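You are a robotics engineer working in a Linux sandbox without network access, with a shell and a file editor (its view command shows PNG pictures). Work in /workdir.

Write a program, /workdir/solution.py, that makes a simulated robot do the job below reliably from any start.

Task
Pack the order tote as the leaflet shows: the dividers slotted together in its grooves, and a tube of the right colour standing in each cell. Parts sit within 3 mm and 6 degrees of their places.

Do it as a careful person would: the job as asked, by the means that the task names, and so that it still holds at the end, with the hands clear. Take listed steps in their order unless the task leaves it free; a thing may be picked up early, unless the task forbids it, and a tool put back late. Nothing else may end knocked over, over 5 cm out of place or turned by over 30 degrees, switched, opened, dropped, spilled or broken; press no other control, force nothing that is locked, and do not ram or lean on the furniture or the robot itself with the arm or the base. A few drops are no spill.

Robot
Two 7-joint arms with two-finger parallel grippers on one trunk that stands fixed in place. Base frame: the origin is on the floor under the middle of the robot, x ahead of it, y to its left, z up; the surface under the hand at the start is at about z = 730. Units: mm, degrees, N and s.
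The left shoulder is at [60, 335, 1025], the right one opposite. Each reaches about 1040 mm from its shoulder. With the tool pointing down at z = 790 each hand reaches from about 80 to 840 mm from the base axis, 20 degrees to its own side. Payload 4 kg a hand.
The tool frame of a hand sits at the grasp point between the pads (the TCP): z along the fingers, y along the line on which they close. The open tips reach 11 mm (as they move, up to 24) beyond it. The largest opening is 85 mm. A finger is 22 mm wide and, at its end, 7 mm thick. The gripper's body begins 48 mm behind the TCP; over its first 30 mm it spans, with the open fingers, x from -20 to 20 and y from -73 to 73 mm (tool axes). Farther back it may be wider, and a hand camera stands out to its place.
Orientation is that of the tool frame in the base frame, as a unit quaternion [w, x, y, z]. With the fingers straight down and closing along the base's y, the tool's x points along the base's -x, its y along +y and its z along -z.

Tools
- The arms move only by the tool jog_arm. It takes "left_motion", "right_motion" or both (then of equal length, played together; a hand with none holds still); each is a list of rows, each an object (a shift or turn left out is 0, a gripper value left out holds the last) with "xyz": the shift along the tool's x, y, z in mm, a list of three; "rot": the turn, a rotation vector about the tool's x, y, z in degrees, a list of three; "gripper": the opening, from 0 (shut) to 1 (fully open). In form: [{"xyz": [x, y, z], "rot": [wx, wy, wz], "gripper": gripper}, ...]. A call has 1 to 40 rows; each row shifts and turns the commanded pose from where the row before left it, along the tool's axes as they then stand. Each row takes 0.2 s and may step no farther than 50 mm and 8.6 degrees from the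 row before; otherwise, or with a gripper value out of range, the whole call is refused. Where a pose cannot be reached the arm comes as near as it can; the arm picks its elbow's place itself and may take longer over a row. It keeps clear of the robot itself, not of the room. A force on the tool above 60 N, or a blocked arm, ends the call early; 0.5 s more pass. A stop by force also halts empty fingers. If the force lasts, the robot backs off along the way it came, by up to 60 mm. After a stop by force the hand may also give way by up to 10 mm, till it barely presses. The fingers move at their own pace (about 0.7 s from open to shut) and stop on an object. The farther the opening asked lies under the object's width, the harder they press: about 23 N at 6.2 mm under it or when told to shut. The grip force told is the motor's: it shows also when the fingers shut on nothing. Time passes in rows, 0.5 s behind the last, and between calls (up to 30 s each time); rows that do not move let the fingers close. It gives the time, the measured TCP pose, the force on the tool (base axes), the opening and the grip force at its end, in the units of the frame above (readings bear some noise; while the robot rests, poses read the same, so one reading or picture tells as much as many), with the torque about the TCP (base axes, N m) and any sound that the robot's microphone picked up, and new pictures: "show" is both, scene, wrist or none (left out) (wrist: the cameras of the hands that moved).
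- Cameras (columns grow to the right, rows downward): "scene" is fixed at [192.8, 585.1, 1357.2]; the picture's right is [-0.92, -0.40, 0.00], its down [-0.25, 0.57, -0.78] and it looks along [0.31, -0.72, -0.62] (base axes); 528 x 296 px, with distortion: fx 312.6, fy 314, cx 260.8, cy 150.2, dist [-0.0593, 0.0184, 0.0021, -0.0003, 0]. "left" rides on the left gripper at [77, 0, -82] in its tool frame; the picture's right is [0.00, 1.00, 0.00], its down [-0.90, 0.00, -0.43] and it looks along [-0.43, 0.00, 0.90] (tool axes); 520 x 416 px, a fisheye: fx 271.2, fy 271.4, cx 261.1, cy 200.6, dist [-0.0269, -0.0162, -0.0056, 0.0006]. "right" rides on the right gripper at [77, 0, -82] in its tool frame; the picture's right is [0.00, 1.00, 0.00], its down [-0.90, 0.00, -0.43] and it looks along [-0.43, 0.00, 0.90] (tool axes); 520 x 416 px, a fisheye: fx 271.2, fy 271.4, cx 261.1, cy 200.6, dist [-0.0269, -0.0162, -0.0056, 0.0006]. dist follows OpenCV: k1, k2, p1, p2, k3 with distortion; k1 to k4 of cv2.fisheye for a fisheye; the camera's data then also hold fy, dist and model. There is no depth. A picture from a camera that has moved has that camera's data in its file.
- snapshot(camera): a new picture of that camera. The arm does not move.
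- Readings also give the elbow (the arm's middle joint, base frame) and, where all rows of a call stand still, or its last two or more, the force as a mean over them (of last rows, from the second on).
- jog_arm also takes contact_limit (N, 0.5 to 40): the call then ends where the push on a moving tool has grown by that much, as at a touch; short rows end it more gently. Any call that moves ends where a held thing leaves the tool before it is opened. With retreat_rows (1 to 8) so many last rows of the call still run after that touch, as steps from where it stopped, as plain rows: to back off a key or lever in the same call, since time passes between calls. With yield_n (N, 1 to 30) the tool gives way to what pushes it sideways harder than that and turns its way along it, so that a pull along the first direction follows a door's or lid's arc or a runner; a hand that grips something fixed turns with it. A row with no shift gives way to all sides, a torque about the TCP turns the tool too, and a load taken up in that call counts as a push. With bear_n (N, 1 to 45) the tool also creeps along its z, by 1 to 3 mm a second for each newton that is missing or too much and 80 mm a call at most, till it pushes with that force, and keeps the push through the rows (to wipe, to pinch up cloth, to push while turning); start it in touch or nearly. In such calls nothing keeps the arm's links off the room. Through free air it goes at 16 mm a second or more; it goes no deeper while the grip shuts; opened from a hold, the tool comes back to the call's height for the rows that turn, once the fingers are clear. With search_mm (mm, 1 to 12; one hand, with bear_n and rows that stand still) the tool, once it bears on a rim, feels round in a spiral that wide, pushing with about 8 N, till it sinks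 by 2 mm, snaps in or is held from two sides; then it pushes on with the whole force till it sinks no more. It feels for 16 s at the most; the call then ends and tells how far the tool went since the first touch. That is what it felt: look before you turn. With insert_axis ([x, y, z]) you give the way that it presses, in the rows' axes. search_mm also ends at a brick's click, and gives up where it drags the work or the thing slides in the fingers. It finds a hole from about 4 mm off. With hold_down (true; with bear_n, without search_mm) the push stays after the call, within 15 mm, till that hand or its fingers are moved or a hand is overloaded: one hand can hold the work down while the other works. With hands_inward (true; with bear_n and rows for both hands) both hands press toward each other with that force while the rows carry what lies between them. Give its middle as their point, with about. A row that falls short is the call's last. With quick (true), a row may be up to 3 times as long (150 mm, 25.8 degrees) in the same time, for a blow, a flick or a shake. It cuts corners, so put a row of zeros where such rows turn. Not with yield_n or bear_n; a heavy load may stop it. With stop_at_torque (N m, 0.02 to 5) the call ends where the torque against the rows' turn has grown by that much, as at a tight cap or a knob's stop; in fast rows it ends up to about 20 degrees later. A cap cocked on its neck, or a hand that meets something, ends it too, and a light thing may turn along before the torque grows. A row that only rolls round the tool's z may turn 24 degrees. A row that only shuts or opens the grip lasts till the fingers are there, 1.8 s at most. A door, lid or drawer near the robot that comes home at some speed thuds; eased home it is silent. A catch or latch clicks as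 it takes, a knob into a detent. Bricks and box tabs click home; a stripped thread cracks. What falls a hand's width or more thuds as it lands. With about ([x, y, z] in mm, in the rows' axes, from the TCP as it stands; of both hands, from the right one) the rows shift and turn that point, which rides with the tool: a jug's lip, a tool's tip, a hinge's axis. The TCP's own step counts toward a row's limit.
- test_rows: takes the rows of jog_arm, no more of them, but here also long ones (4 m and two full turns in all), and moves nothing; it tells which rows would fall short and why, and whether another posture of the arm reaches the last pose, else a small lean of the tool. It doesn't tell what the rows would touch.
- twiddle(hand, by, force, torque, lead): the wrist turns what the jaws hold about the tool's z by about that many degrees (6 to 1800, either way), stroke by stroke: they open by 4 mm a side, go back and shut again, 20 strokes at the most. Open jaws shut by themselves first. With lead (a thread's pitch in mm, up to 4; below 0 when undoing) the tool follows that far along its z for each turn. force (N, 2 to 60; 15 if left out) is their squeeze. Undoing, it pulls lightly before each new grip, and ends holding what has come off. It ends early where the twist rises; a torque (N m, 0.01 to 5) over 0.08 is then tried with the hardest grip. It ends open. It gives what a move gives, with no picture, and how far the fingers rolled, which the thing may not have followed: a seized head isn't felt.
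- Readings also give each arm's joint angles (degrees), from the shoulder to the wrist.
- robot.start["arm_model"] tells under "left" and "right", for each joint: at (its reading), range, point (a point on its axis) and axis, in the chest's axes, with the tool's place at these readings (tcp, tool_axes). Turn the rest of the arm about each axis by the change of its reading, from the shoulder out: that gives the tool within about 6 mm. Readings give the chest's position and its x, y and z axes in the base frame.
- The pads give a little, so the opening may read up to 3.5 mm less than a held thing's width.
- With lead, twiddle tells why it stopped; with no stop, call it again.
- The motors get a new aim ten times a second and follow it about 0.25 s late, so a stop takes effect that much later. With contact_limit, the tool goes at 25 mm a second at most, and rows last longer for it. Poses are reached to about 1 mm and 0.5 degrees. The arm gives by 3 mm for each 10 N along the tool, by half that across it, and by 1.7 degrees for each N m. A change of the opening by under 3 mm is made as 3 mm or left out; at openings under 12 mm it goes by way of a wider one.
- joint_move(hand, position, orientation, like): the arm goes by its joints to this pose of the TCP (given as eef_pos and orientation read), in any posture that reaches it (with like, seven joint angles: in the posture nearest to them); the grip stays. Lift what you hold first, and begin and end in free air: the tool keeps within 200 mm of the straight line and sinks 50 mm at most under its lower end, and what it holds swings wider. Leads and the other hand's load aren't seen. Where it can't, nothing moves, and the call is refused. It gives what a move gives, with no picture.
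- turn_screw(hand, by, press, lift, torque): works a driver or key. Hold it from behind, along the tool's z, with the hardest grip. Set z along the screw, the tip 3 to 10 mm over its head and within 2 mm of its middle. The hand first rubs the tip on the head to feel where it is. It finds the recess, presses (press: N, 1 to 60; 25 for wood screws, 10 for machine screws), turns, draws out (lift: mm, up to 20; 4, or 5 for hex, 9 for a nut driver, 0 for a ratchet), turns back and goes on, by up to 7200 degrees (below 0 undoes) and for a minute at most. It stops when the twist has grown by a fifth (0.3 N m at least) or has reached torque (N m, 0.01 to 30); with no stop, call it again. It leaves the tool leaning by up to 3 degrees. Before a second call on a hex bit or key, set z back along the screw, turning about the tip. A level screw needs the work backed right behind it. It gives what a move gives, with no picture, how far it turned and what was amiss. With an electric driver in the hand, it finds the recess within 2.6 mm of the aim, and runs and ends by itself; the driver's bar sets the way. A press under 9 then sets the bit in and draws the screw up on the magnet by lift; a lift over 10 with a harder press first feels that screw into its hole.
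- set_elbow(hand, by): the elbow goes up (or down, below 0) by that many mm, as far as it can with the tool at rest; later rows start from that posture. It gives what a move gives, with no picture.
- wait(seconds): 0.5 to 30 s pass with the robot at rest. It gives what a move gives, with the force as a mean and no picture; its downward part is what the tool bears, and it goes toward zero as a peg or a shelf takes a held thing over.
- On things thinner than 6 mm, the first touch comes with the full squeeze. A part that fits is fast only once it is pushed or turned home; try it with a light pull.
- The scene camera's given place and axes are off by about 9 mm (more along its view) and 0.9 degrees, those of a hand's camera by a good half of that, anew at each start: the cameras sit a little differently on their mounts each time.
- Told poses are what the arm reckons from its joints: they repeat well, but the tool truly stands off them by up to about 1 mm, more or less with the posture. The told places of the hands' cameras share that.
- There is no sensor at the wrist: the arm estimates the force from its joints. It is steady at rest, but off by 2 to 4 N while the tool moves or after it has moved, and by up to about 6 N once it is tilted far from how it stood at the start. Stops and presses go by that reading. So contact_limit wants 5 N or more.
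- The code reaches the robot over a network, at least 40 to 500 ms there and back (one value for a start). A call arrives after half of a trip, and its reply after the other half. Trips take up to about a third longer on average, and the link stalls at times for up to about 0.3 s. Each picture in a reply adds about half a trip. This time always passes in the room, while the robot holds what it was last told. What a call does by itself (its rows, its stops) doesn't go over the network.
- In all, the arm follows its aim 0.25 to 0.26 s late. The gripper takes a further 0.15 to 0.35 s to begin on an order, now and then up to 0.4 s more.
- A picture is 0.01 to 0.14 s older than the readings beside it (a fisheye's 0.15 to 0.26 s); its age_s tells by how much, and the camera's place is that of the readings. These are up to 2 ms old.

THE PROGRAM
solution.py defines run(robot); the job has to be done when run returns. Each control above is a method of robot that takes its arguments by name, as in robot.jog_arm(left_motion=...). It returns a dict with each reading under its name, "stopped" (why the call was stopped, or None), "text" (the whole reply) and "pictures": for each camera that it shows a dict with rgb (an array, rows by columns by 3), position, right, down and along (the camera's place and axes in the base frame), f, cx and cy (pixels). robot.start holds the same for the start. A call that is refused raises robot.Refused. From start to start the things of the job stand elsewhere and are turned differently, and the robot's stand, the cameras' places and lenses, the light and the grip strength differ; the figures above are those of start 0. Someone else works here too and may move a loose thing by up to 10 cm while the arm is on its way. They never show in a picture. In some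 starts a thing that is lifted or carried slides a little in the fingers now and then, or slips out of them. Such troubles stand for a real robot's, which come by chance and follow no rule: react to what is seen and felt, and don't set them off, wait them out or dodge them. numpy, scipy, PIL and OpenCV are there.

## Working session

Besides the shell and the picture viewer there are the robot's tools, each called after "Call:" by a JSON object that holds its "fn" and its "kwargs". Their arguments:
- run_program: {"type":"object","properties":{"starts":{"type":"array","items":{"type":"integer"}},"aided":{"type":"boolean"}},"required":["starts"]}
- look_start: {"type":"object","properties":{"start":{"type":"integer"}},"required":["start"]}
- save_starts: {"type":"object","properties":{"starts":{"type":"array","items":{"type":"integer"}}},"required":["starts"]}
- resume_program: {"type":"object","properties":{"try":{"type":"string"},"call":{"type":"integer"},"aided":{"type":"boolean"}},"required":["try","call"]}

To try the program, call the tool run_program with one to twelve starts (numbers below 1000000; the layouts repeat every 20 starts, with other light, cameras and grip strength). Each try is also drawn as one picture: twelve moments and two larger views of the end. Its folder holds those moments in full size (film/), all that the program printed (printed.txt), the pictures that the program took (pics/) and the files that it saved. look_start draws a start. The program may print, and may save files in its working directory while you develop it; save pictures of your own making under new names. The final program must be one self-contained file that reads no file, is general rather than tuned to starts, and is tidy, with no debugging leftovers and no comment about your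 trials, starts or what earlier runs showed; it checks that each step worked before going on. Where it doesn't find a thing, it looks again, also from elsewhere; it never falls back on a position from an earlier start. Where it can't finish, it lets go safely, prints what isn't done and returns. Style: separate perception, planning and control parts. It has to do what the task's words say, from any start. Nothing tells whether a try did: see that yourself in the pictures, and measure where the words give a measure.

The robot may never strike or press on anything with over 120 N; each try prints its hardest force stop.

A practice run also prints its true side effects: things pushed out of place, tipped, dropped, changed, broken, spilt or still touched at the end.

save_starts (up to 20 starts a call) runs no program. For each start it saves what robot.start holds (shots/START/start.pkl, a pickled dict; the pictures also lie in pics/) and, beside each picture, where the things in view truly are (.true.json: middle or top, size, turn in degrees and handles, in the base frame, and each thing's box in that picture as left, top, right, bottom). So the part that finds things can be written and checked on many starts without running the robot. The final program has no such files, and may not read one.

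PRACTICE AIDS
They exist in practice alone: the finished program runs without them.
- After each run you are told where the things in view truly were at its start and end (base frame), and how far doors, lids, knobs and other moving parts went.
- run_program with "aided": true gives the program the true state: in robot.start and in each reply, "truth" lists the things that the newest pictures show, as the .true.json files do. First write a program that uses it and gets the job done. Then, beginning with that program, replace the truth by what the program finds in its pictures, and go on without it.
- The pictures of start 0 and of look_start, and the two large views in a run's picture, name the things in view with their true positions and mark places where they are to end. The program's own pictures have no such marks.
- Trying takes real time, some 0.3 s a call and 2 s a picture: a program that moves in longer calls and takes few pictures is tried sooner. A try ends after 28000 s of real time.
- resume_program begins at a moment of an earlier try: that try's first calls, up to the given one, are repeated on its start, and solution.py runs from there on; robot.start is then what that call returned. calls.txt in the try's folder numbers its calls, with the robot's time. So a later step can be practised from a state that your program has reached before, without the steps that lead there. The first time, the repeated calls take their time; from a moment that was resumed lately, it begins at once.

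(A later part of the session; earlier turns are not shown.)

```bash
cd /workdir && cat src/30_reach.py src/32_plans.py
```

```text
# ----------------------------------------------------------------------------------------------
# Planning: what an arm can reach. sign is 1 for the left arm and -1 for the right one.
# ----------------------------------------------------------------------------------------------

SHOULDER = np.array([60.0, 335.0, 1025.0])
UPPER_ARM, FOREARM, WRIST_TO_TCP = 420.0, 315.0, 310.0
ROW_ANGLE = 8.0


def posture(sign, pose):
    """With the elbow up: the wrist's distance and inward swing from the shoulder, and its twist, bend and roll."""
    x, y, z = pose.p - WRIST_TO_TCP * pose.R[:, 2] - SHOULDER * [1, sign, 1]
    out, reach = math.hypot(x, y), math.hypot(x, y, z)
    droop = math.acos(max(-1.0, min(1.0, (FOREARM ** 2 + reach ** 2 - UPPER_ARM ** 2) / (2 * FOREARM * reach))))
    rise, level_share = math.sin(math.atan2(z, out) - droop), math.cos(math.atan2(z, out) - droop)
    x, y = x / out, y / out
    forearm = np.array([[rise * x, rise * y, -level_share], [-y, x, 0.0], [level_share * x, level_share * y, rise]])
    R = forearm @ pose.R
    twist, bend, roll = math.atan2(R[1, 2], R[0, 2]), math.acos(R[2, 2]), math.atan2(-R[2, 1], R[2, 0])
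    return (reach, *map(math.degrees, (-sign * math.atan2(y, x), twist, bend, roll)))


def strain(sign, pose):
    """Zero for an easy pose, more near a limit of the arm, and infinite beyond it."""
    reach, swing, twist, bend, roll = posture(sign, pose)
    loads = [(340 - reach) / 96, (reach - 660) / 62, (swing - 54) / 22, (35 - bend) / 25, (bend - 90) / 22,
             (abs(twist) - 40) / 85, (abs(roll) - 115) / 43]
    return sum(load ** 2 for load in loads if load > 0) / 2 if max(loads) < 1 else np.inf


def roll_travel(sign, start, end):
    """How far the wrist has to roll, in full turns."""
    return abs(posture(sign, end)[-1] - posture(sign, start)[-1]) / 360


def elbow_stray(sign, pose, elbow):
    """How far the elbow stands out of the upright plane through shoulder and wrist."""
    shoulder = SHOULDER * [1, sign, 1]
    return abs((elbow - shoulder) @ unit(np.cross(UP, pose.p - WRIST_TO_TCP * pose.R[:, 2] - shoulder)))


def glide(sign, start, end, step):
    """Poses along a straight line after start, with the hand turning the way that keeps it off its stop."""
    (yaw, lean), (end_yaw, end_lean) = yaw_and_lean(start.R), yaw_and_lean(end.R)
    shortest, ways = wrap(end_yaw - yaw), []
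    for sweep in (shortest, shortest - np.copysign(360, shortest)):
        angle = abs(sweep) + np.linalg.norm(end_lean - lean)
        count = int(np.ceil(max(np.linalg.norm(end.p - start.p) / step, angle / ROW_ANGLE, 0.5)))
        ways.append([tool_pose(start.p + s * (end.p - start.p), yaw + s * sweep, lean + s * (end_lean - lean))
                     for s in np.arange(1, count + 1) / count])
        if angle < 12 or np.abs(np.diff([posture(sign, pose)[-1] for pose in [start] + ways[-1]])).max() < 180:
            return ways[-1]
    return ways[0]


def easy_ways(sign, start, end):
    """Ways from start to end, straight or by an upright pose; those that spare the wrist first."""
    def effort(way):
        worst = max(strain(sign, pose) for leg in zip(way, way[1:]) for pose in glide(sign, *leg, 25.0))
        return min(worst, 5.0) + 0.15 * len(way)

    roll, ways = (posture(sign, start)[-1] + posture(sign, end)[-1]) / 2, [[start, end]]
    for share in (0.5, 0.0, 1.0):
        uprights = [tool_pose(start.p + share * (end.p - start.p), yaw) for yaw in range(0, 360, 15)]
        ways.append([start, min(uprights, key=lambda pose: abs(posture(sign, pose)[-1] - roll)), end])
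    return sorted(ways, key=effort)


def park_pose(sign, tote):
    return tool_pose([400.0, 420.0 * sign + (tote.p[1] if tote else 0.0), 1030.0], 90.0 * sign)


# ----------------------------------------------------------------------------------------------
# Planning: views, routes, grasps and handovers
# ----------------------------------------------------------------------------------------------

HOVER = 85.0        # how far a hand stands back from a grasp or a seat before it goes in


def cheapest(options, finish):
    """Of (cost, option) pairs, the one with the least cost + finish(option), as such a pair."""
    best = (np.inf, None)
    for cost, option in sorted(options, key=lambda pair: pair[0]):
        if cost >= best[0]:
            break
        cost += finish(option)
        best = (cost, option) if cost < best[0] else best
    return best


def crowding(gap, least, plenty):
    return np.inf if gap < least else 0.8 * ramp(gap, plenty, least)


def plan_view(sign, now, solids, point, azimuth, slant, distance, yaws):
    """An easy pose whose camera looks at a point from about this direction, or None."""
    options = []
    for yaw, share, farther in itertools.product(yaws, (0.0, 0.5, 1.0), (0, 50)):
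        eye = point + (distance + farther) * turn(slant * level(azimuth + 90)) @ UP
        R = tool_pose(eye, yaw, share * slant * level(azimuth + 90)).R
        pose, (x, y, z) = Pose(eye - R @ CAMERA.p, R), (point - eye) @ R
        off_middle = ((np.degrees(np.arctan2(-x, z)) - 10) / 30) ** 2 + (np.degrees(np.arctan2(y, z)) / 60) ** 2
        options.append((3 * strain(sign, pose) + 3 * roll_travel(sign, now, pose) + off_middle + farther / 150, pose))
    return cheapest(options, lambda pose: crowding(clearance(pose.to_world(hand_points(85)), solids), 15, 30))[1]


def plan_calibration(sign, point, higher):
    """Poses that show a point with the hand variously turned and leant, and off to either side of the picture."""
    poses = []
    for yaw, lean, aside in ((90, 0, -110), (90, 0, 110), (45, -20 * level(90), 0), (180, 20 * level(0), 0),
                             (180, -20 * level(0), 0), (270, 0, 0), (135, 18 * level(90), 0)):
        for share, distance in itertools.product((1.0, 0.6, 0.2), (225 + higher, 190 + higher)):
            R = tool_pose(point, sign * yaw, share * lean * np.ones(3)).R
            pose = Pose(point - R @ (CAMERA.p + [-0.14 * distance, share * aside, distance]), R)
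            if strain(sign, pose) < 0.35:
                poses.append(pose)
                break
    return poses


def plan_route(sign, start, end, points, solids, lowest):
    """Up, across and down, so that these points of hand and load cross above lowest and clear of the solids."""
    ceiling, margin = 1200.0, 9.0
    solids = [solid for solid in solids if solid.gaps(start.at_height(ceiling).to_world(points)).min() > margin]
    heights = np.arange(min(start.p[2], end.p[2]), ceiling, 12.0)
    for way, height in itertools.product(easy_ways(sign, start, end), heights):
        raised = [pose.at_height(max(height, pose.p[2])) for pose in way]
        swept = [pose.to_world(points) for leg in zip(raised, raised[1:]) for pose in glide(sign, *leg, 25.0)]
        if all(each[:, 2].min() >= lowest for each in swept) and all(clearance(each, solids) > margin for each in swept):
            return [pose for last, pose in zip([start] + raised, raised + [end]) if max(pose.gap_to(last)) > 0.01]
    raise Setback("there is no free way to %s" % end.p.round())


def obstacles(scene, sign, part):
    """What an arm that fetches a part has to keep clear of, with the other hand parked."""
    parked = Solid(park_pose(-sign, scene.tote) @ Pose([20, 0, -180]), np.array([115.0, 100.0, 230.0]))
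    return scene.solids(but=part) + [parked]


@dataclass
class Grasp:
    grip: Pose          # the tool in the part's frame
    width: float
    opening: float      # on the way in
    from_top: bool      # whether the part can be put into its slot with this grip


def way_out(tool):
    """The steepest direction in which the fingers can slide off what they hold."""
    return unit(UP - tool.R[:, 1] * tool.R[2, 1])


def hand_on_way(tool, opening):
    points = tool.to_world(hand_points(round(opening)))
    return np.vstack([points + back * way_out(tool) for back in (0, 20, 45, 75, 110)])


def spins(part):
    """The turns about its own z that leave a part as it is."""
    return [Pose([0, 0, 0], turn(angle * UP)) for angle in range(0, 360, 15 if part.is_tube else 180)]


def top_grips(part):
    """Grips on a part's top, the cheapest first: in the middle or off it, straight or leaning, deep or shallow."""
    offsets = {"short": (21, 42, 52), "long": (21, 60, 73)}.get(part.kind, ())
    return sorted([(abs(x) / 25 + abs(lean) / 10 + (8 - depth) / 5,
                    Pose([x, 0, -depth], DOWN @ turn([0, lean, 0])) @ Pose(-12 * UP))
                   for x in (0, *offsets, *np.negative(offsets)) for lean, depth in ((0, 8), (-12, 8), (12, 8), (0, 0))],
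                  key=lambda pair: pair[0])


def top_grasps(part, grip):
    width, gaps = (2 * CAP_RADIUS, (9.0, 4.5)) if part.is_tube else (DIVIDER_THICKNESS, (11.0, 5.5))
    return [(0.7 * k, Grasp(spin @ grip, width, width + 2 * gap, True))
            for spin in spins(part) for k, gap in enumerate(gaps)]


def grasp_around(point, entry, closing, lean, depth, width, gap):
    """The grasp whose tips go in along entry to this depth past a point, all in the part's frame."""
    R = np.column_stack([np.cross(closing, entry), closing, entry]) @ turn([0, lean, 0])
    return Grasp(Pose(point, R) @ Pose((depth - finger_reach(width)) * UP), width, width + 2 * gap, False)


def side_grasps(part):
    """Grasps that leave the top free for the other hand: across a tube's body, or on both long edges of a divider."""
    down = part.pose.R.T @ -UP
    if part.is_tube:
        width, gaps, depths = 2 * TUBE_RADIUS, (7.5, 4.5), (14.0, 10.0)
        places = [(abs(depth - 44) / 30, -depth * UP) for depth in (44, 54, 36)]
        entries = [(abs(roll) / 25, level(heading(down) + roll)) for roll in (0, -25, 25)]
    else:
        width, gaps, depths = DIVIDER_HEIGHT, (5.5, 3.5), (8.0, DIVIDER_THICKNESS / 2)
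        places = [(0.1 * k, np.array([side * x, 0, -DIVIDER_HEIGHT / 2])) for side in (-1, 1)
                  for k, x in enumerate((56, 65, 74) if part.kind == "long" else (46, 54))]
        entries = [(0.0, np.array([0, np.copysign(1, down[1]), 0]))]
    return [(aside + rolled + abs(lean) / 30 + 0.5 * deep + 0.6 * wide,
             grasp_around(place, entry, flip * (np.cross(UP, entry) if part.is_tube else UP), lean,
                          depths[deep], width, gaps[wide]))
            for (aside, place), (rolled, entry), flip, lean, deep, wide
            in itertools.product(places, entries, (-1, 1), (0, -20, 20), (0, 1), (0, 1))]


def end_grasps(part):
    """Grasps on both ends of a tube, which reach it even where it lies close along something."""
    down, gap = heading(part.pose.R.T @ -UP), (FULL_OPENING - TUBE_LENGTH) / 2
    return [(1.5 + abs(roll) / 40, grasp_around(-TUBE_LENGTH / 2 * UP, level(down + roll), flip * UP, 0, 6, TUBE_LENGTH, gap))
            for roll in (0, -15, 15, -30, 30, -45, 45) for flip in (-1, 1) if part.is_tube]


def released_opening(part):
    return 40.0 if part.is_tube else 17.0


def pick_options(scene, sign, part, grasps):
    """Those of the (cost, grasp) pairs that the arm can reach above the floor. One that has failed costs more."""
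    floors = floors_at(scene.tote, part.middle)
    floor = max(floors[floors < Solid.of(part).skin(20.0)[:, 2].min() + 4], default=floors[-1])
    options = []
    for cost, grasp in grasps:
        tool = part.pose @ grasp.grip
        cost += strain(sign, tool) + 0.5 * strain(sign, tool.moved(HOVER * way_out(tool)))
        if cost < np.inf and tool.R[2, 2] < -0.45:
            if tool.to_world(hand_points(round(grasp.width)))[:, 2].min() > floor - 0.4:
                failures = sum(np.less(tool.gap_to(other), (15, 40)).all() for other in scene.failed)
                options.append((cost + 0.7 * failures, grasp))
    return options


def pick_crowding(part, grasp, solids):
    return crowding(clearance(hand_on_way(part.pose @ grasp.grip, grasp.opening), solids), 1.5, 8)


def plan_setdown(scene, sign, slot, grip, solids):
    """The cost and the tool's pose, in the tote's frame, for seating a part that is held by this top grip."""
    options = []
    for spin in spins(slot):
        seat = slot.pose @ spin @ grip
        tool = scene.tote @ seat
        options.append((strain(sign, tool) + 0.5 * strain(sign, tool.moved(slot.height * UP))
                        + roll_travel(sign, park_pose(sign, scene.tote), tool), seat))
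    return cheapest(options, lambda seat: crowding(
        clearance(hand_on_way(scene.tote @ seat, released_opening(slot)), solids), 0.3, 3))


@dataclass
class Handover:
    place: Pose         # of the part, upright in the air
    grasp: Grasp        # of the hand that takes it


@dataclass
class Plan:
    """How a part gets to a place, which is a slot or a spare one. With a handover, the other arm seats it."""

    sign: int
    part: Part
    grasp: Grasp
    place: Part
    seat: Pose          # of the tool at the place; both are in the tote's frame
    handover: Handover = None


def far_side(scene, sign, part):
    """The cost of reaching across the tote."""
    return 0.6 * (sign * (part.middle[1] - scene.tote.p[1]) < 0)


def plan_direct(scene, parts, place):
    """The best plan in which one hand takes one of the parts by its top and seats it, or None."""
    best = (np.inf, None)
    for (cost, grip), sign, part in itertools.product(top_grips(place), (1, -1), parts):
        options = pick_options(scene, sign, part, top_grasps(part, grip)) if cost < best[0] else []
        if not options or cost + min(pair[0] for pair in options) >= best[0]:
            continue
        solids = obstacles(scene, sign, part)
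        seating, seat = plan_setdown(scene, sign, place, grip, solids)
        if seat:
            tool = scene.tote @ seat
            picking, grasp = cheapest([(more + roll_travel(sign, part.pose @ grasp.grip, tool), grasp)
                                       for more, grasp in options], lambda grasp: pick_crowding(part, grasp, solids))
            cost += seating + picking + np.linalg.norm(part.pose.p - tool.p) / 1000 + far_side(scene, sign, part)
            best = (cost, Plan(sign, part, grasp, place, seat)) if cost < best[0] else best
    return best[1]


def plan_meeting(scene, sign, part, held, grip):
    """The cost and the place for one hand to hold a part upright, so that the other can take it by this top grip."""
    holder, takes, options = hand_solids(held.grip, held.opening), [], []
    for _, grasp in top_grasps(part, grip)[::2]:
        askew = abs(grasp.grip.R[:, 1] @ held.grip.R[:, 1])
        if not 0.14 < askew < 0.99 and clearance(grasp.grip.to_world(hand_points(round(grasp.opening))), holder) > 4:
            takes.append((askew, grasp))
    for x, y, z, yaw in itertools.product((420, 500), (-120, 0, 120), (915, 960, 1010), range(0, 360, 20)):
        place = Pose([x, scene.tote.p[1] + y, z], turn(yaw * UP))
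        cost = sum(strain(sign, place @ held.grip @ Pose(-back * UP)) for back in (0, HOVER))
        cost += (z - 915) / 250 + 0.3 * over_tote(scene.tote, place.p, 20)
        for askew, grasp in takes if cost < np.inf else []:
            taking = sum(strain(-sign, (place @ grasp.grip).moved(back * UP)) for back in (0, HOVER))
            options.append((cost + askew + taking, Handover(place, grasp)))

    def room(meeting):
        tools = (held.grip, held.grip @ Pose(-HOVER * UP), meeting.grasp.grip)
        points = np.vstack([(meeting.place @ tool).to_world(hand_points(60)) for tool in tools])
        return crowding(min(clearance(points, solids), points[:, 2].min() - scene.tote.p[2] - 25), 15, 30)

    solids = scene.solids(but=part)
    return cheapest(options, room)


def plan_with_handover(scene, part, slot):
    """The best plan in which one hand rights a fallen part and the other seats it, or None."""
    options, grips = [], {}
    for sign in (1, -1):
        seatings = [(cost + seating, grip, seat) for cost, grip in top_grips(slot)[:5]
                    for seating, seat in [plan_setdown(scene, -sign, slot, grip, scene.solids(but=part))]]
        seating, grips[sign], seat = min(seatings, key=lambda each: each[0])
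        solids, fixed = obstacles(scene, sign, part), seating + far_side(scene, sign, part)
        options += [(fixed + cost + pick_crowding(part, grasp, solids), Plan(sign, part, grasp, slot, seat))
                    for cost, grasp in pick_options(scene, sign, part, side_grasps(part)) if seat]

    def meeting(plan):
        cost, plan.handover = plan_meeting(scene, plan.sign, part, plan.grasp, grips[plan.sign])
        return cost

    return cheapest(sorted(options, key=lambda pair: pair[0])[:16], meeting)[1]


def plan_packing(scene, slot):
    """A plan that fills a slot, or None. A part that has fallen onto the tote goes first."""
    parts = scene.loose_of(slot.kind)
    parts = [part for part in parts if over_tote(scene.tote, Solid.of(part).skin(20.0)).any()] or parts
    plan = plan_direct(scene, parts, slot)
    for part in parts:
        plan = plan or plan_with_handover(scene, part, slot)
    return plan


def spare_places(scene, part, shunned, lying=False):
    """Free places on the board where a part can stay for a while, away from some points; the nearest first."""
    solids = scene.solids(but=part)
    if part.is_tube:
        corners = [[x * TOTE_OUTER[0], y * TOTE_OUTER[1]] for x in (-1, 1) for y in (-1, 1)]
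        board = cv2.convexHull(np.float32(corners + [home.pose.p[:2] for home in scene.homes]))
        middles = plane_grid(Pose([0, 0, (TUBE_RADIUS if lying else TUBE_LENGTH / 2) - RIM_OVER_BOARD]), 450, 450, 18)
        places = [part.at(Pose(middle, turn([0, angle, 0])) @ Pose(TUBE_LENGTH / 2 * UP))
                  for middle in middles.reshape(-1, 3) if cv2.pointPolygonTest(board, middle[:2].tolist(), False) >= 0
                  for angle in ((-90, 90) if lying else (0,))]
        room, distance = (35, 0) if lying else (18, 90)
    else:
        places = [part.at(home.pose) for home in scene.homes if not (home.is_tube or lying)]
        solids, room, distance = [solid for solid in solids if solid.part], 8, 60
    free = []
    for place in places:
        there = scene.in_base(place)
        if (not over_tote(scene.tote, there.middle) and clearance(Solid.of(there).skin(12.0), solids) > room
                and all(np.linalg.norm(there.middle - point) > distance for point in shunned)):
            free.append((np.linalg.norm(there.middle - part.middle), place))
    return [place for _, place in sorted(free, key=lambda pair: pair[0])]


def plan_shift(scene, part, place):
    """The best plan in which one hand moves a lying tube and lays it down again, or None."""
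    options = []
    for sign in (1, -1):
        for cost, grasp in pick_options(scene, sign, part, side_grasps(part) + end_grasps(part)):
            spin = min(spins(place), key=lambda spin: (place.pose @ spin @ grasp.grip).R[2, 2])
            seat = place.pose @ spin @ grasp.grip
            options.append((cost + strain(sign, scene.tote @ seat), Plan(sign, part, grasp, place, seat)))

    def room(plan):
        solids, laid = obstacles(scene, plan.sign, part), scene.tote @ plan.seat @ plan.grasp.grip.inverse()
        return pick_crowding(part, plan.grasp, solids) + pick_crowding(part.at(laid), plan.grasp, solids)

    return cheapest(options, room)[1]


def plan_aside(scene, part, shunned):
    """A plan that moves a part to a spare place, upright if it can be; or None."""
    plans = itertools.chain(
        (plan_direct(scene, [part], place) for place in spare_places(scene, part, shunned)[:5]),
        (plan_shift(scene, part, place) for place in spare_places(scene, part, shunned, lying=True)[:12]))
    return next(filter(None, plans), None)


def plan_clearing(scene, slot):
    """A plan that makes a part for this slot easier to get at, by moving it or what is in the way; or None."""
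    choices = []
    for part, sign in itertools.product(scene.loose_of(slot.kind), (1, -1)):
        grasps = [(cost + more, grasp) for cost, grip in top_grips(part) for more, grasp in top_grasps(part, grip)]
        solids = obstacles(scene, sign, part)
        for cost, grasp in pick_options(scene, sign, part, grasps + side_grasps(part) + end_grasps(part)):
            points = hand_on_way(part.pose @ grasp.grip, grasp.opening)
            hit = [solid.part for solid in solids if clearance(points, [solid]) < 2]
            if all(other in scene.loose for other in hit):
                cost += sum(1 if other.is_tube and other.upright else 3 for other in hit)
                choices += [(cost, mover, part) for mover in hit or [part]]
    tried = []
    for _, mover, part in sorted(choices, key=lambda choice: choice[0]):
        plan = None if mover in tried else plan_aside(scene, mover, [part.middle, mover.middle])
        if plan:
            return plan
        tried.append(mover)
    return None
```

```bash
cd /workdir && cat src/40_arm.py src/41_packer.py
```

```text
# ----------------------------------------------------------------------------------------------
# Control: one arm
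# ----------------------------------------------------------------------------------------------


class Arm:
    """Moves one hand through poses in the base frame and keeps its latest readings."""

    ROWS_PER_CALL = 10
    ELBOW_PLAY = 75.0
    STILL = {"xyz": [0, 0, 0]}
    REST_POSTURE = [0, 20, 0, 90, 0, 70, 90]

    def __init__(self, robot, sign, scene):
        self.robot, self.sign, self.scene = robot, sign, scene
        self.side = "left" if sign > 0 else "right"
        self.camera = HandCamera()
        self.other = None
        self.load = None        # the part in the fingers, in the tool frame
        self.read(robot.start)
        self.aim = self.pose    # the commanded pose, from which rows count

    def read(self, reply):
        w, x, y, z = reply[self.side + "_orientation"]
        self.pose = Pose(reply[self.side + "_eef_pos"], Rotation.from_quat([x, y, z, w]).as_matrix())
        self.opening, self.elbow = float(reply[self.side + "_opening"]), np.array(reply[self.side + "_elbow"])

    def carried(self):
        """The load, in the base frame."""
        return self.load.at(self.pose @ self.load.pose)

    def _call(self, control, **arguments):
        """Makes a call and gives its reply. Raises if it is refused, a load is lost or the arm is stopped unasked."""
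        try:
            reply = getattr(self.robot, control)(**arguments)
        except self.robot.Refused as refusal:
            raise Setback("the robot refused: %s" % refusal) from refusal
        stop = reply["stopped"] or ""
        for arm in (self, self.other):
            arm.read(reply)
            if arm.load and (arm.opening < 1 or ("left the tool" in stop and arm.other.side + " hand" not in stop)):
                arm.load, stop = None, "a %s slipped out of the %s hand" % (name_of(arm.load), arm.side)
        if stop and "as much as was asked" not in stop:
            self.aim = self.pose
            raise Setback(stop)
        return reply

    def _rows(self, path, step):
        rows, last = [], self.aim
        for goal in path:
            for pose in glide(self.sign, last, goal, step):
                rows.append({"xyz": last.to_local(pose.p).tolist(), "rot": turn_vector(last.R.T @ pose.R).tolist()})
                last = pose
            rows.append(self.STILL)
        self.aim = last
        return rows

    def _jog(self, rows, show="none", **options):
        return self._call("jog_arm", **{self.side + "_motion": rows}, show=show, **options)

    def _travel(self, rows, show):
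        """Plays rows a few at a time. On a longer way the elbow is kept up, lest it swing out into the room."""
        for batch in np.array_split(rows, math.ceil(len(rows) / self.ROWS_PER_CALL)):
            if len(batch) > 5 and elbow_stray(self.sign, self.pose, self.elbow) > self.ELBOW_PLAY:
                self._call("set_elbow", hand=self.side, by=300)
            rows = rows[len(batch):]
            reply = self._jog(list(batch), show="none" if rows else show)
        return reply

    def move(self, *path, opening=None, look=False):
        """Goes through free air by these poses. With look, gives a view from the last one."""
        goal = path[-1] if path else self.aim
        for _ in range(3):
            rows = self._rows(path or [goal], 40.0) + [self.STILL] * look
            if opening is not None:
                rows[0] = dict(rows[0], gripper=opening / FULL_OPENING)
            reply = self._travel(rows, "wrist" if look else "none")
            distance, angle = self.pose.gap_to(goal)
            if distance < 3 and angle < 1.5:
                break
            self._jog([self.STILL] * 2)
            self.aim, path = self.pose, [goal]
        else:
            raise Setback("the %s hand cannot reach %s" % (self.side, goal.p.round()))
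        if not look:
            return None
        self.aim = self.pose
        return View(reply["pictures"][self.side], self.pose.p, self.opening, self.camera, self.scene.tote)

    def feel(self, *path, force):
        """Goes slowly by these poses. True if the tool met that much force on the way, and stopped there."""
        start, end = (self.aim, *path)[-2:]
        touched = bool(self._jog(self._rows(path, 5.0), contact_limit=force)["stopped"])
        if touched:
            way = unit(end.p - start.p)
            self.aim = Pose(start.p + way * ((self.pose.p - start.p) @ way), end.R)
        return touched

    def set_fingers(self, opening):
        self.load = None
        self._jog([{"gripper": opening / FULL_OPENING}])

    def swing_to(self, pose):
        """Goes by the joints, high above the work, into the rest posture or one near it."""
        x, y, z, w = Rotation.from_matrix(pose.R).as_quat()
        self._call("joint_move", hand=self.side, position=pose.p.tolist(), orientation=[w, x, y, z],
                   like=self.REST_POSTURE)
        self.aim = self.pose


# ----------------------------------------------------------------------------------------------
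# Control: the job
# ----------------------------------------------------------------------------------------------


class Workplace:
    """Both arms in the scene: safe moves, and looking about."""

    TOTE_LOOKOUTS = [(470, 0), (470, -200), (470, 200), (600, -100), (600, 100), (350, -100), (350, 100)]
    STATIONS = [(-20, -240), (-20, 240), (110, 240), (-130, 240), (0, 0), (110, -240), (-130, -240),
                (0, 420), (140, 0), (-150, 0), (0, -390)]      # about the tote

    def __init__(self, robot):
        self.scene = Scene()
        self.arms = {sign: Arm(robot, sign, self.scene) for sign in (1, -1)}
        self.arms[1].other, self.arms[-1].other = self.arms[-1], self.arms[1]
        self.last_used = self.arms[-1]
        self.bearings = itertools.cycle((45, 70, 20))   # from where things are inspected; another after a setback
        self.bearing = next(self.bearings)

    def obstacles(self, arm):
        return self.scene.solids() + hand_solids(arm.other.pose, arm.other.opening)

    def go(self, arm, pose, opening=None, look=False):
        """Moves a hand to a pose over whatever is in the way."""
        points = hand_points(round(max(arm.opening, opening or 0)))
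        lowest = (self.scene.tote.p[2] if self.scene.tote else TABLE_Z + RIM_OVER_TABLE) + 55
        if arm.load:
            points = np.vstack([points, Solid.of(arm.load).skin(8.0)])
            lowest -= 18 if arm.load.is_tube else 44
        return arm.move(*plan_route(arm.sign, arm.aim, pose, points, self.obstacles(arm), lowest), opening=opening, look=look)

    def park(self, arm):
        pose = park_pose(arm.sign, self.scene.tote)
        if max(arm.pose.gap_to(pose)) > 10:
            self.go(arm, pose)

    def use(self, sign):
        """The arm, with the other one out of its way."""
        self.park(self.arms[-sign])
        self.last_used = self.arms[sign]
        return self.last_used

    def arm_over(self, point):
        def awkwardness(sign):
            return (strain(sign, tool_pose([point[0], point[1], 930], 90 * sign)) - sign * point[1] / 2000
                    + 0.1 * (self.arms[sign] is not self.last_used))
        return self.use(min((1, -1), key=awkwardness))

    def look(self, arm, point, azimuths, slant=25, distance=250, yaws=range(0, 360, 30)):
        """Views of a point from those of the directions that the arm can reach."""
        views = []
        for azimuth in azimuths:
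            pose = plan_view(arm.sign, arm.aim, self.obstacles(arm), point, azimuth, slant, distance, yaws)
            if pose:
                views.append(self.go(arm, pose, opening=None if arm.load else FULL_OPENING, look=True))
        return views

    def find_the_tote(self):
        for x, y in self.TOTE_LOOKOUTS:
            arm = self.use(1 if y > 0 else -1)
            view = self.go(arm, tool_pose([x, y, 1030], 90 * arm.sign), opening=FULL_OPENING, look=True)
            middle = np.array([x, y, TABLE_Z + RIM_OVER_TABLE])
            tote = find_tote(view, middle, 200, np.arange(-88, 90, 4), SLIDE_AND_RISE)
            if tote:
                self.scene.tote = tote.at_height(middle[2])
                return
        raise Setback("the tote is nowhere to be seen")

    def calibrate(self, sign):
        arm, views = self.use(sign), []
        for higher in (0, 50):
            views += [self.go(arm, pose, opening=FULL_OPENING, look=True)
                      for pose in plan_calibration(sign, self.scene.tote.p, higher)]
            tote = calibrate(arm.camera, views, self.scene.tote)
            if tote:
                self.scene.tote = tote
                return
            self.find_the_tote()
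            self.use(sign)
        raise Setback("the %s camera's views of the tote disagree" % arm.side)

    def read_the_leaflet(self):
        for sign, sideways in ((-1, (-140, -10, 110, -260)), (1, (140, 270, 10))):
            arm, views = self.use(sign), []
            for y in sideways:
                point = self.scene.tote.p + [210, y, 0]
                views += self.look(arm, point, [180], 45, 350, sign * np.array([0, 15, 30, 45]))
                self.scene.leaflet = read_leaflet(views, self.scene.tote.p[2] - RIM_OVER_TABLE) if len(views) > 1 else None
                if self.scene.leaflet:
                    self.scene.slots = packing_list(self.scene.leaflet.rows)
                    return
        raise Setback("the leaflet's plan cannot be read")

    def track_tote(self, arm, views):
        """Measures the tote again. If it has been moved, so may have everything else: True in that case."""
        scene, before = self.scene, self.scene.tote
        tote = refit_tote(views, before, scene.parts() + ([arm.carried()] if arm.load else []))
        for azimuth in (45, 225, 135, 315):
            for view in [] if tote else self.look(arm, before.p, [azimuth], 12, 290):
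                tote = find_tote(view, before.p, 140, heading(before.R[:, 0]) + np.arange(-32, 33, 4))
        if tote is None:
            raise Setback("the tote is not where it was")
        distance, angle = tote.gap_to(before)
        scene.tote = tote
        if distance > 8 or angle > 2:
            scene.loose = []
        return distance > 8 or angle > 2

    def inspect(self, point):
        point = np.array([point[0], point[1], self.scene.tote.p[2] - 25])
        arm = self.arm_over(point)
        views = self.look(arm, point, range(self.bearing, 360, 90))
        if over_tote(self.scene.tote, point, 40):
            self.track_tote(arm, views)
        observe(self.scene, views, point)

    def search(self, near=None):
        """Looks about till every part is accounted for, beginning near a point if one is given."""
        points = [self.scene.tote.to_world([x, y, 0]) for x, y in self.STATIONS]
        if near is not None:
            points.sort(key=lambda point: np.linalg.norm((point - near)[:2]))
        for point in points:
            if self.scene.unaccounted():
                self.inspect(point)


class Packer(Workplace):
    """Carries out plans, checks each step, and starts over from a fresh look where one has failed."""

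    STEPS_PER_SLOT = 20
    CELL_TOLERANCE = 1.9
    NUDGES = [(0, 0), (0, 0), (2.5, 0), (-2.5, 0), (0, 2), (0, -2), (5, 0), (-5, 0)]   # along the tool's x and y

    def __init__(self, robot):
        super().__init__(robot)
        self.taken_from = None      # the tool's pose at the last pick
        self.given_up = []

    def close_views(self, arm, part, grasp, stereo):
        """Views from just above a grasp: straight on, or from either side of it."""
        tool = part.pose @ grasp.grip
        hover = tool.moved(HOVER * way_out(tool))
        return [self.go(arm, hover.moved(aside * tool.R[:, 1]), opening=FULL_OPENING if stereo else grasp.opening, look=True)
                for aside in ((-40, 40) if stereo else (0,))]

    def take(self, arm, part, grasp):
        """Feels its way onto a part and grips it."""
        tool = part.pose @ grasp.grip
        out = way_out(tool)
        arm.move(tool.moved(HOVER * out), opening=grasp.opening)
        arm.move(tool.moved((32 if grasp.from_top else 45) * out))
        if arm.feel(tool.moved(0 if grasp.from_top else -5 * out), force=6):
            if (arm.aim.p - tool.p) @ out > 9:
                arm.move(tool.moved(HOVER * out))
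                raise Setback("the fingers met something on their way to a %s" % name_of(part))
            arm.move(arm.aim.moved((finger_reach(grasp.width) - finger_reach(grasp.opening)) * out))
        arm.set_fingers(0)
        if abs(arm.opening - grasp.width) > (1.5 if grasp.width < 6 else 4.5):
            arm.set_fingers(grasp.opening)
            arm.move(tool.moved(HOVER * out))
            raise Setback("the fingers missed a %s" % name_of(part))
        meant, self.taken_from = grasp.grip.inverse(), arm.aim
        arm.load = part.at(meant.moved([(arm.pose.to_local(part.pose.p) - meant.p)[0], 0, 0]))   # the pads centre it along y

    def pick(self, arm, plan):
        views = self.close_views(arm, plan.part, plan.grasp, plan.grasp.from_top and not plan.part.is_tube)
        part = refit_part(views, plan.part, self.scene.tote)
        self.scene.loose.remove(plan.part)
        if part is None or np.linalg.norm(part.middle - plan.part.middle) > 5:
            raise Setback("a %s is not where it was" % name_of(plan.part))
        self.take(arm, part, plan.grasp)
        if not part.upright and arm.feel(arm.aim.moved(55 * UP), force=12):
            self.let_go(arm, self.taken_from, plan.grasp.opening)
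            raise Setback("a %s is caught" % name_of(part))

    def let_go(self, arm, tool, opening):
        """Lowers the load to where the tool has this pose, opens and draws back."""
        arm.feel(tool, force=7)
        arm.set_fingers(opening)
        arm.move(arm.aim.moved(HOVER * way_out(arm.aim)))

    def lay_down(self, arm, tool, opening):
        self.go(arm, tool.moved(55 * UP))
        self.let_go(arm, tool, opening)

    def hand_over(self, holder, plan):
        taker, grasp = holder.other, plan.handover.grasp
        self.go(holder, plan.handover.place @ plan.grasp.grip)
        self.last_used, part = taker, holder.carried()
        views = self.close_views(taker, part, grasp, True)
        seen = refit_part(views, part, self.scene.tote, SHIFT_AND_RISE if part.is_tube else SLIDE_AND_RISE)
        self.take(taker, seen or part, grasp)
        holder.set_fingers(plan.grasp.width + 20)
        holder.move(holder.aim @ Pose(-HOVER * UP))
        return self.use(taker.sign)

    def lower(self, arm, tool, foot):
        """Lowers the load till it stands, and steers its foot to a point by the readings. False if it sticks higher up."""
        if not arm.feel(tool.moved(12 * UP), force=7):
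            tool = tool.moved((foot - arm.carried().foot) * [1, 1, 0])
            arm.feel(tool.moved(8 * UP), tool.moved(-6 * UP), force=7)
        return arm.aim.p[2] - tool.p[2] < 13

    def seat(self, arm, slot, seat, bias):
        """Brings the load into a slot, or onto a spare place, and lets go of it there."""
        above = (slot.height + 14) * UP
        for _ in range(3):
            view = self.go(arm, (self.scene.tote @ seat).moved(above), look=True)
            if slot not in self.scene.slots or not self.track_tote(arm, [view]):
                break
        tool, place = self.scene.tote @ seat, self.scene.in_base(slot)
        for x, y in self.NUDGES:
            shift = bias + tool.R @ [x, y, 0] * [1, 1, 0]
            self.go(arm, tool.moved(shift + above))
            if self.lower(arm, tool.moved(shift), place.foot + shift):
                arm.set_fingers(released_opening(slot))
                return
            arm.move(tool.moved(shift + above))
        raise Setback("a %s does not go into its place" % name_of(slot))

    def look_back(self, arm, slot):
        """Draws back from a part that was just set down, and gives it as it is seen to stand."""
        hover = arm.aim.moved(HOVER * UP)
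        if slot.is_tube:
            views = [arm.move(hover, look=True)]
        else:
            arm.move(hover)
            views = [arm.move(hover.moved(aside * hover.R[:, 1]), opening=FULL_OPENING, look=True) for aside in (-40, 40)]
        if slot in self.scene.slots:
            hiding = self.scene.parts() + [self.scene.in_base(slot)]
            self.scene.tote = refit_tote(views, self.scene.tote, hiding) or self.scene.tote
        seen = shown_at(views, self.scene.in_base(slot), self.scene.tote)
        if seen is None:
            raise Setback("a %s does not stand where it was put" % name_of(slot))
        return seen

    def put(self, arm, slot, seat):
        """Seats the load and checks it. A tube that stands off the middle of its cell is set in once more."""
        self.seat(arm, slot, seat, np.zeros(3))
        seen = self.look_back(arm, slot)
        if slot not in self.scene.slots:
            self.scene.loose.append(seen.at(self.scene.in_base(slot).pose if not slot.is_tube else seen.pose))
            return
        for _ in range(2):
            error = seen.pose.p - self.scene.in_base(slot).pose.p
            if slot.is_tube and np.linalg.norm(error) > self.CELL_TOLERANCE:
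                self.take(arm, seen, Grasp(slot.pose.inverse() @ seat, 2 * CAP_RADIUS, released_opening(slot), True))
                self.seat(arm, slot, seat, -0.6 * error)
                seen = self.look_back(arm, slot)
        self.scene.filled.append(slot)
        self.scene.failed = []

    def carry_out(self, plan):
        self.scene.failed.append(plan.part.pose @ plan.grasp.grip)
        arm = self.use(plan.sign)
        self.pick(arm, plan)
        if plan.handover:
            arm = self.hand_over(arm, plan)
        if plan.place.upright:
            self.put(arm, plan.place, plan.seat)
        else:
            self.lay_down(arm, self.scene.tote @ plan.seat, plan.grasp.opening)
            self.inspect(arm.pose.p)

    def put_away(self, arm):
        """Sets the load down: upright on a spare place if it is held by its top, else where it was picked up."""
        grip = arm.load.pose.inverse()
        if np.linalg.norm(grip.p[1:]) < 15:
            for place in spare_places(self.scene, arm.load.at(self.taken_from @ arm.load.pose), [])[:8]:
                seat = plan_setdown(self.scene, arm.sign, place, grip, obstacles(self.scene, arm.sign, None))[1]
                if seat:
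                    self.put(arm, place, seat)
                    return
        self.lay_down(arm, self.taken_from, min(arm.opening + 10, FULL_OPENING))

    def free_hands(self):
        for arm in (self.last_used, self.last_used.other):
            if arm.load:
                self.put_away(self.use(arm.sign))

    def give_up(self, slot, reason):
        """Leaves a cell empty and goes on with the others. Without a divider there is no going on."""
        if not slot.is_tube:
            raise Impasse("a %s %s" % (name_of(slot), reason))
        print("A %s %s." % (name_of(slot), reason))
        self.scene.slots.remove(slot)
        self.given_up.append(slot)

    def advance(self, slot):
        """Does the next thing toward filling a slot."""
        if not self.scene.loose_of(slot.kind):
            self.bearing = next(self.bearings)
            self.search(self.last_used.pose.p)
            if not self.scene.loose_of(slot.kind) and slot not in self.scene.filled:
                self.give_up(slot, "is nowhere to be found")
            return
        plan = plan_packing(self.scene, slot) or plan_clearing(self.scene, slot)
        if plan is None:
            raise Setback("no %s can be taken" % name_of(slot), self.scene.loose_of(slot.kind)[0].middle)
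        self.carry_out(plan)

    def check_tubes(self):
        """Looks into the packed tote, and counts only the tubes that it shows in their cells."""
        self.scene.filled = [slot for slot in self.scene.filled if not slot.is_tube]
        self.inspect(self.scene.tote.p)

    def undone(self):
        return [slot for slot in self.scene.slots if slot not in self.scene.filled]

    def prepare(self):
        for arm in self.arms.values():
            arm.swing_to(park_pose(arm.sign, None))
        self.find_the_tote()
        self.calibrate(1)
        self.calibrate(-1)
        self.read_the_leaflet()
        self.search()
        stood = [self.scene.in_tote(part) for part in self.scene.loose if part.upright]
        self.scene.homes = [part for part in stood if abs(part.pose.p[2] - part.height + RIM_OVER_BOARD) < 2]

    def recover(self, point):
        """Takes a fresh look after a setback near a point."""
        self.free_hands()
        self.bearing = next(self.bearings)
        self.inspect(self.scene.tote.p)
        if not over_tote(self.scene.tote, point):
            self.inspect(point)
        self.search(point)

    def pack(self):
        steps, trouble = Counter(), None
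        while self.undone():
            slot = self.undone()[0]
            steps[slot] += 1
            try:
                if steps[slot] > self.STEPS_PER_SLOT:
                    self.give_up(slot, "could not be brought into its place")
                elif trouble is None:
                    self.advance(slot)
                else:
                    self.recover(trouble)
                    trouble = None
                if not self.undone():
                    self.check_tubes()
            except Setback as setback:
                print("Setback: %s." % setback)
                if trouble is None:
                    trouble = self.last_used.pose.p if setback.place is None else setback.place

    def stand_down(self):
        for step in (self.free_hands, lambda: self.park(self.last_used), lambda: self.park(self.last_used.other)):
            try:
                step()
            except Setback as setback:
                print("While standing down: %s." % setback)


def run(robot):
    packer = Packer(robot)
    try:
        packer.prepare()
        packer.pack()
    except (Setback, Impasse) as reason:
        print("Stopped: %s." % reason)
    packer.stand_down()
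    missing = ", ".join(name_of(slot) for slot in packer.given_up + packer.undone())
    if missing or not packer.scene.filled:
        print("Not finished. Still to be packed: %s." % (missing or "everything"))
    else:
        print("The tote is packed.")
```

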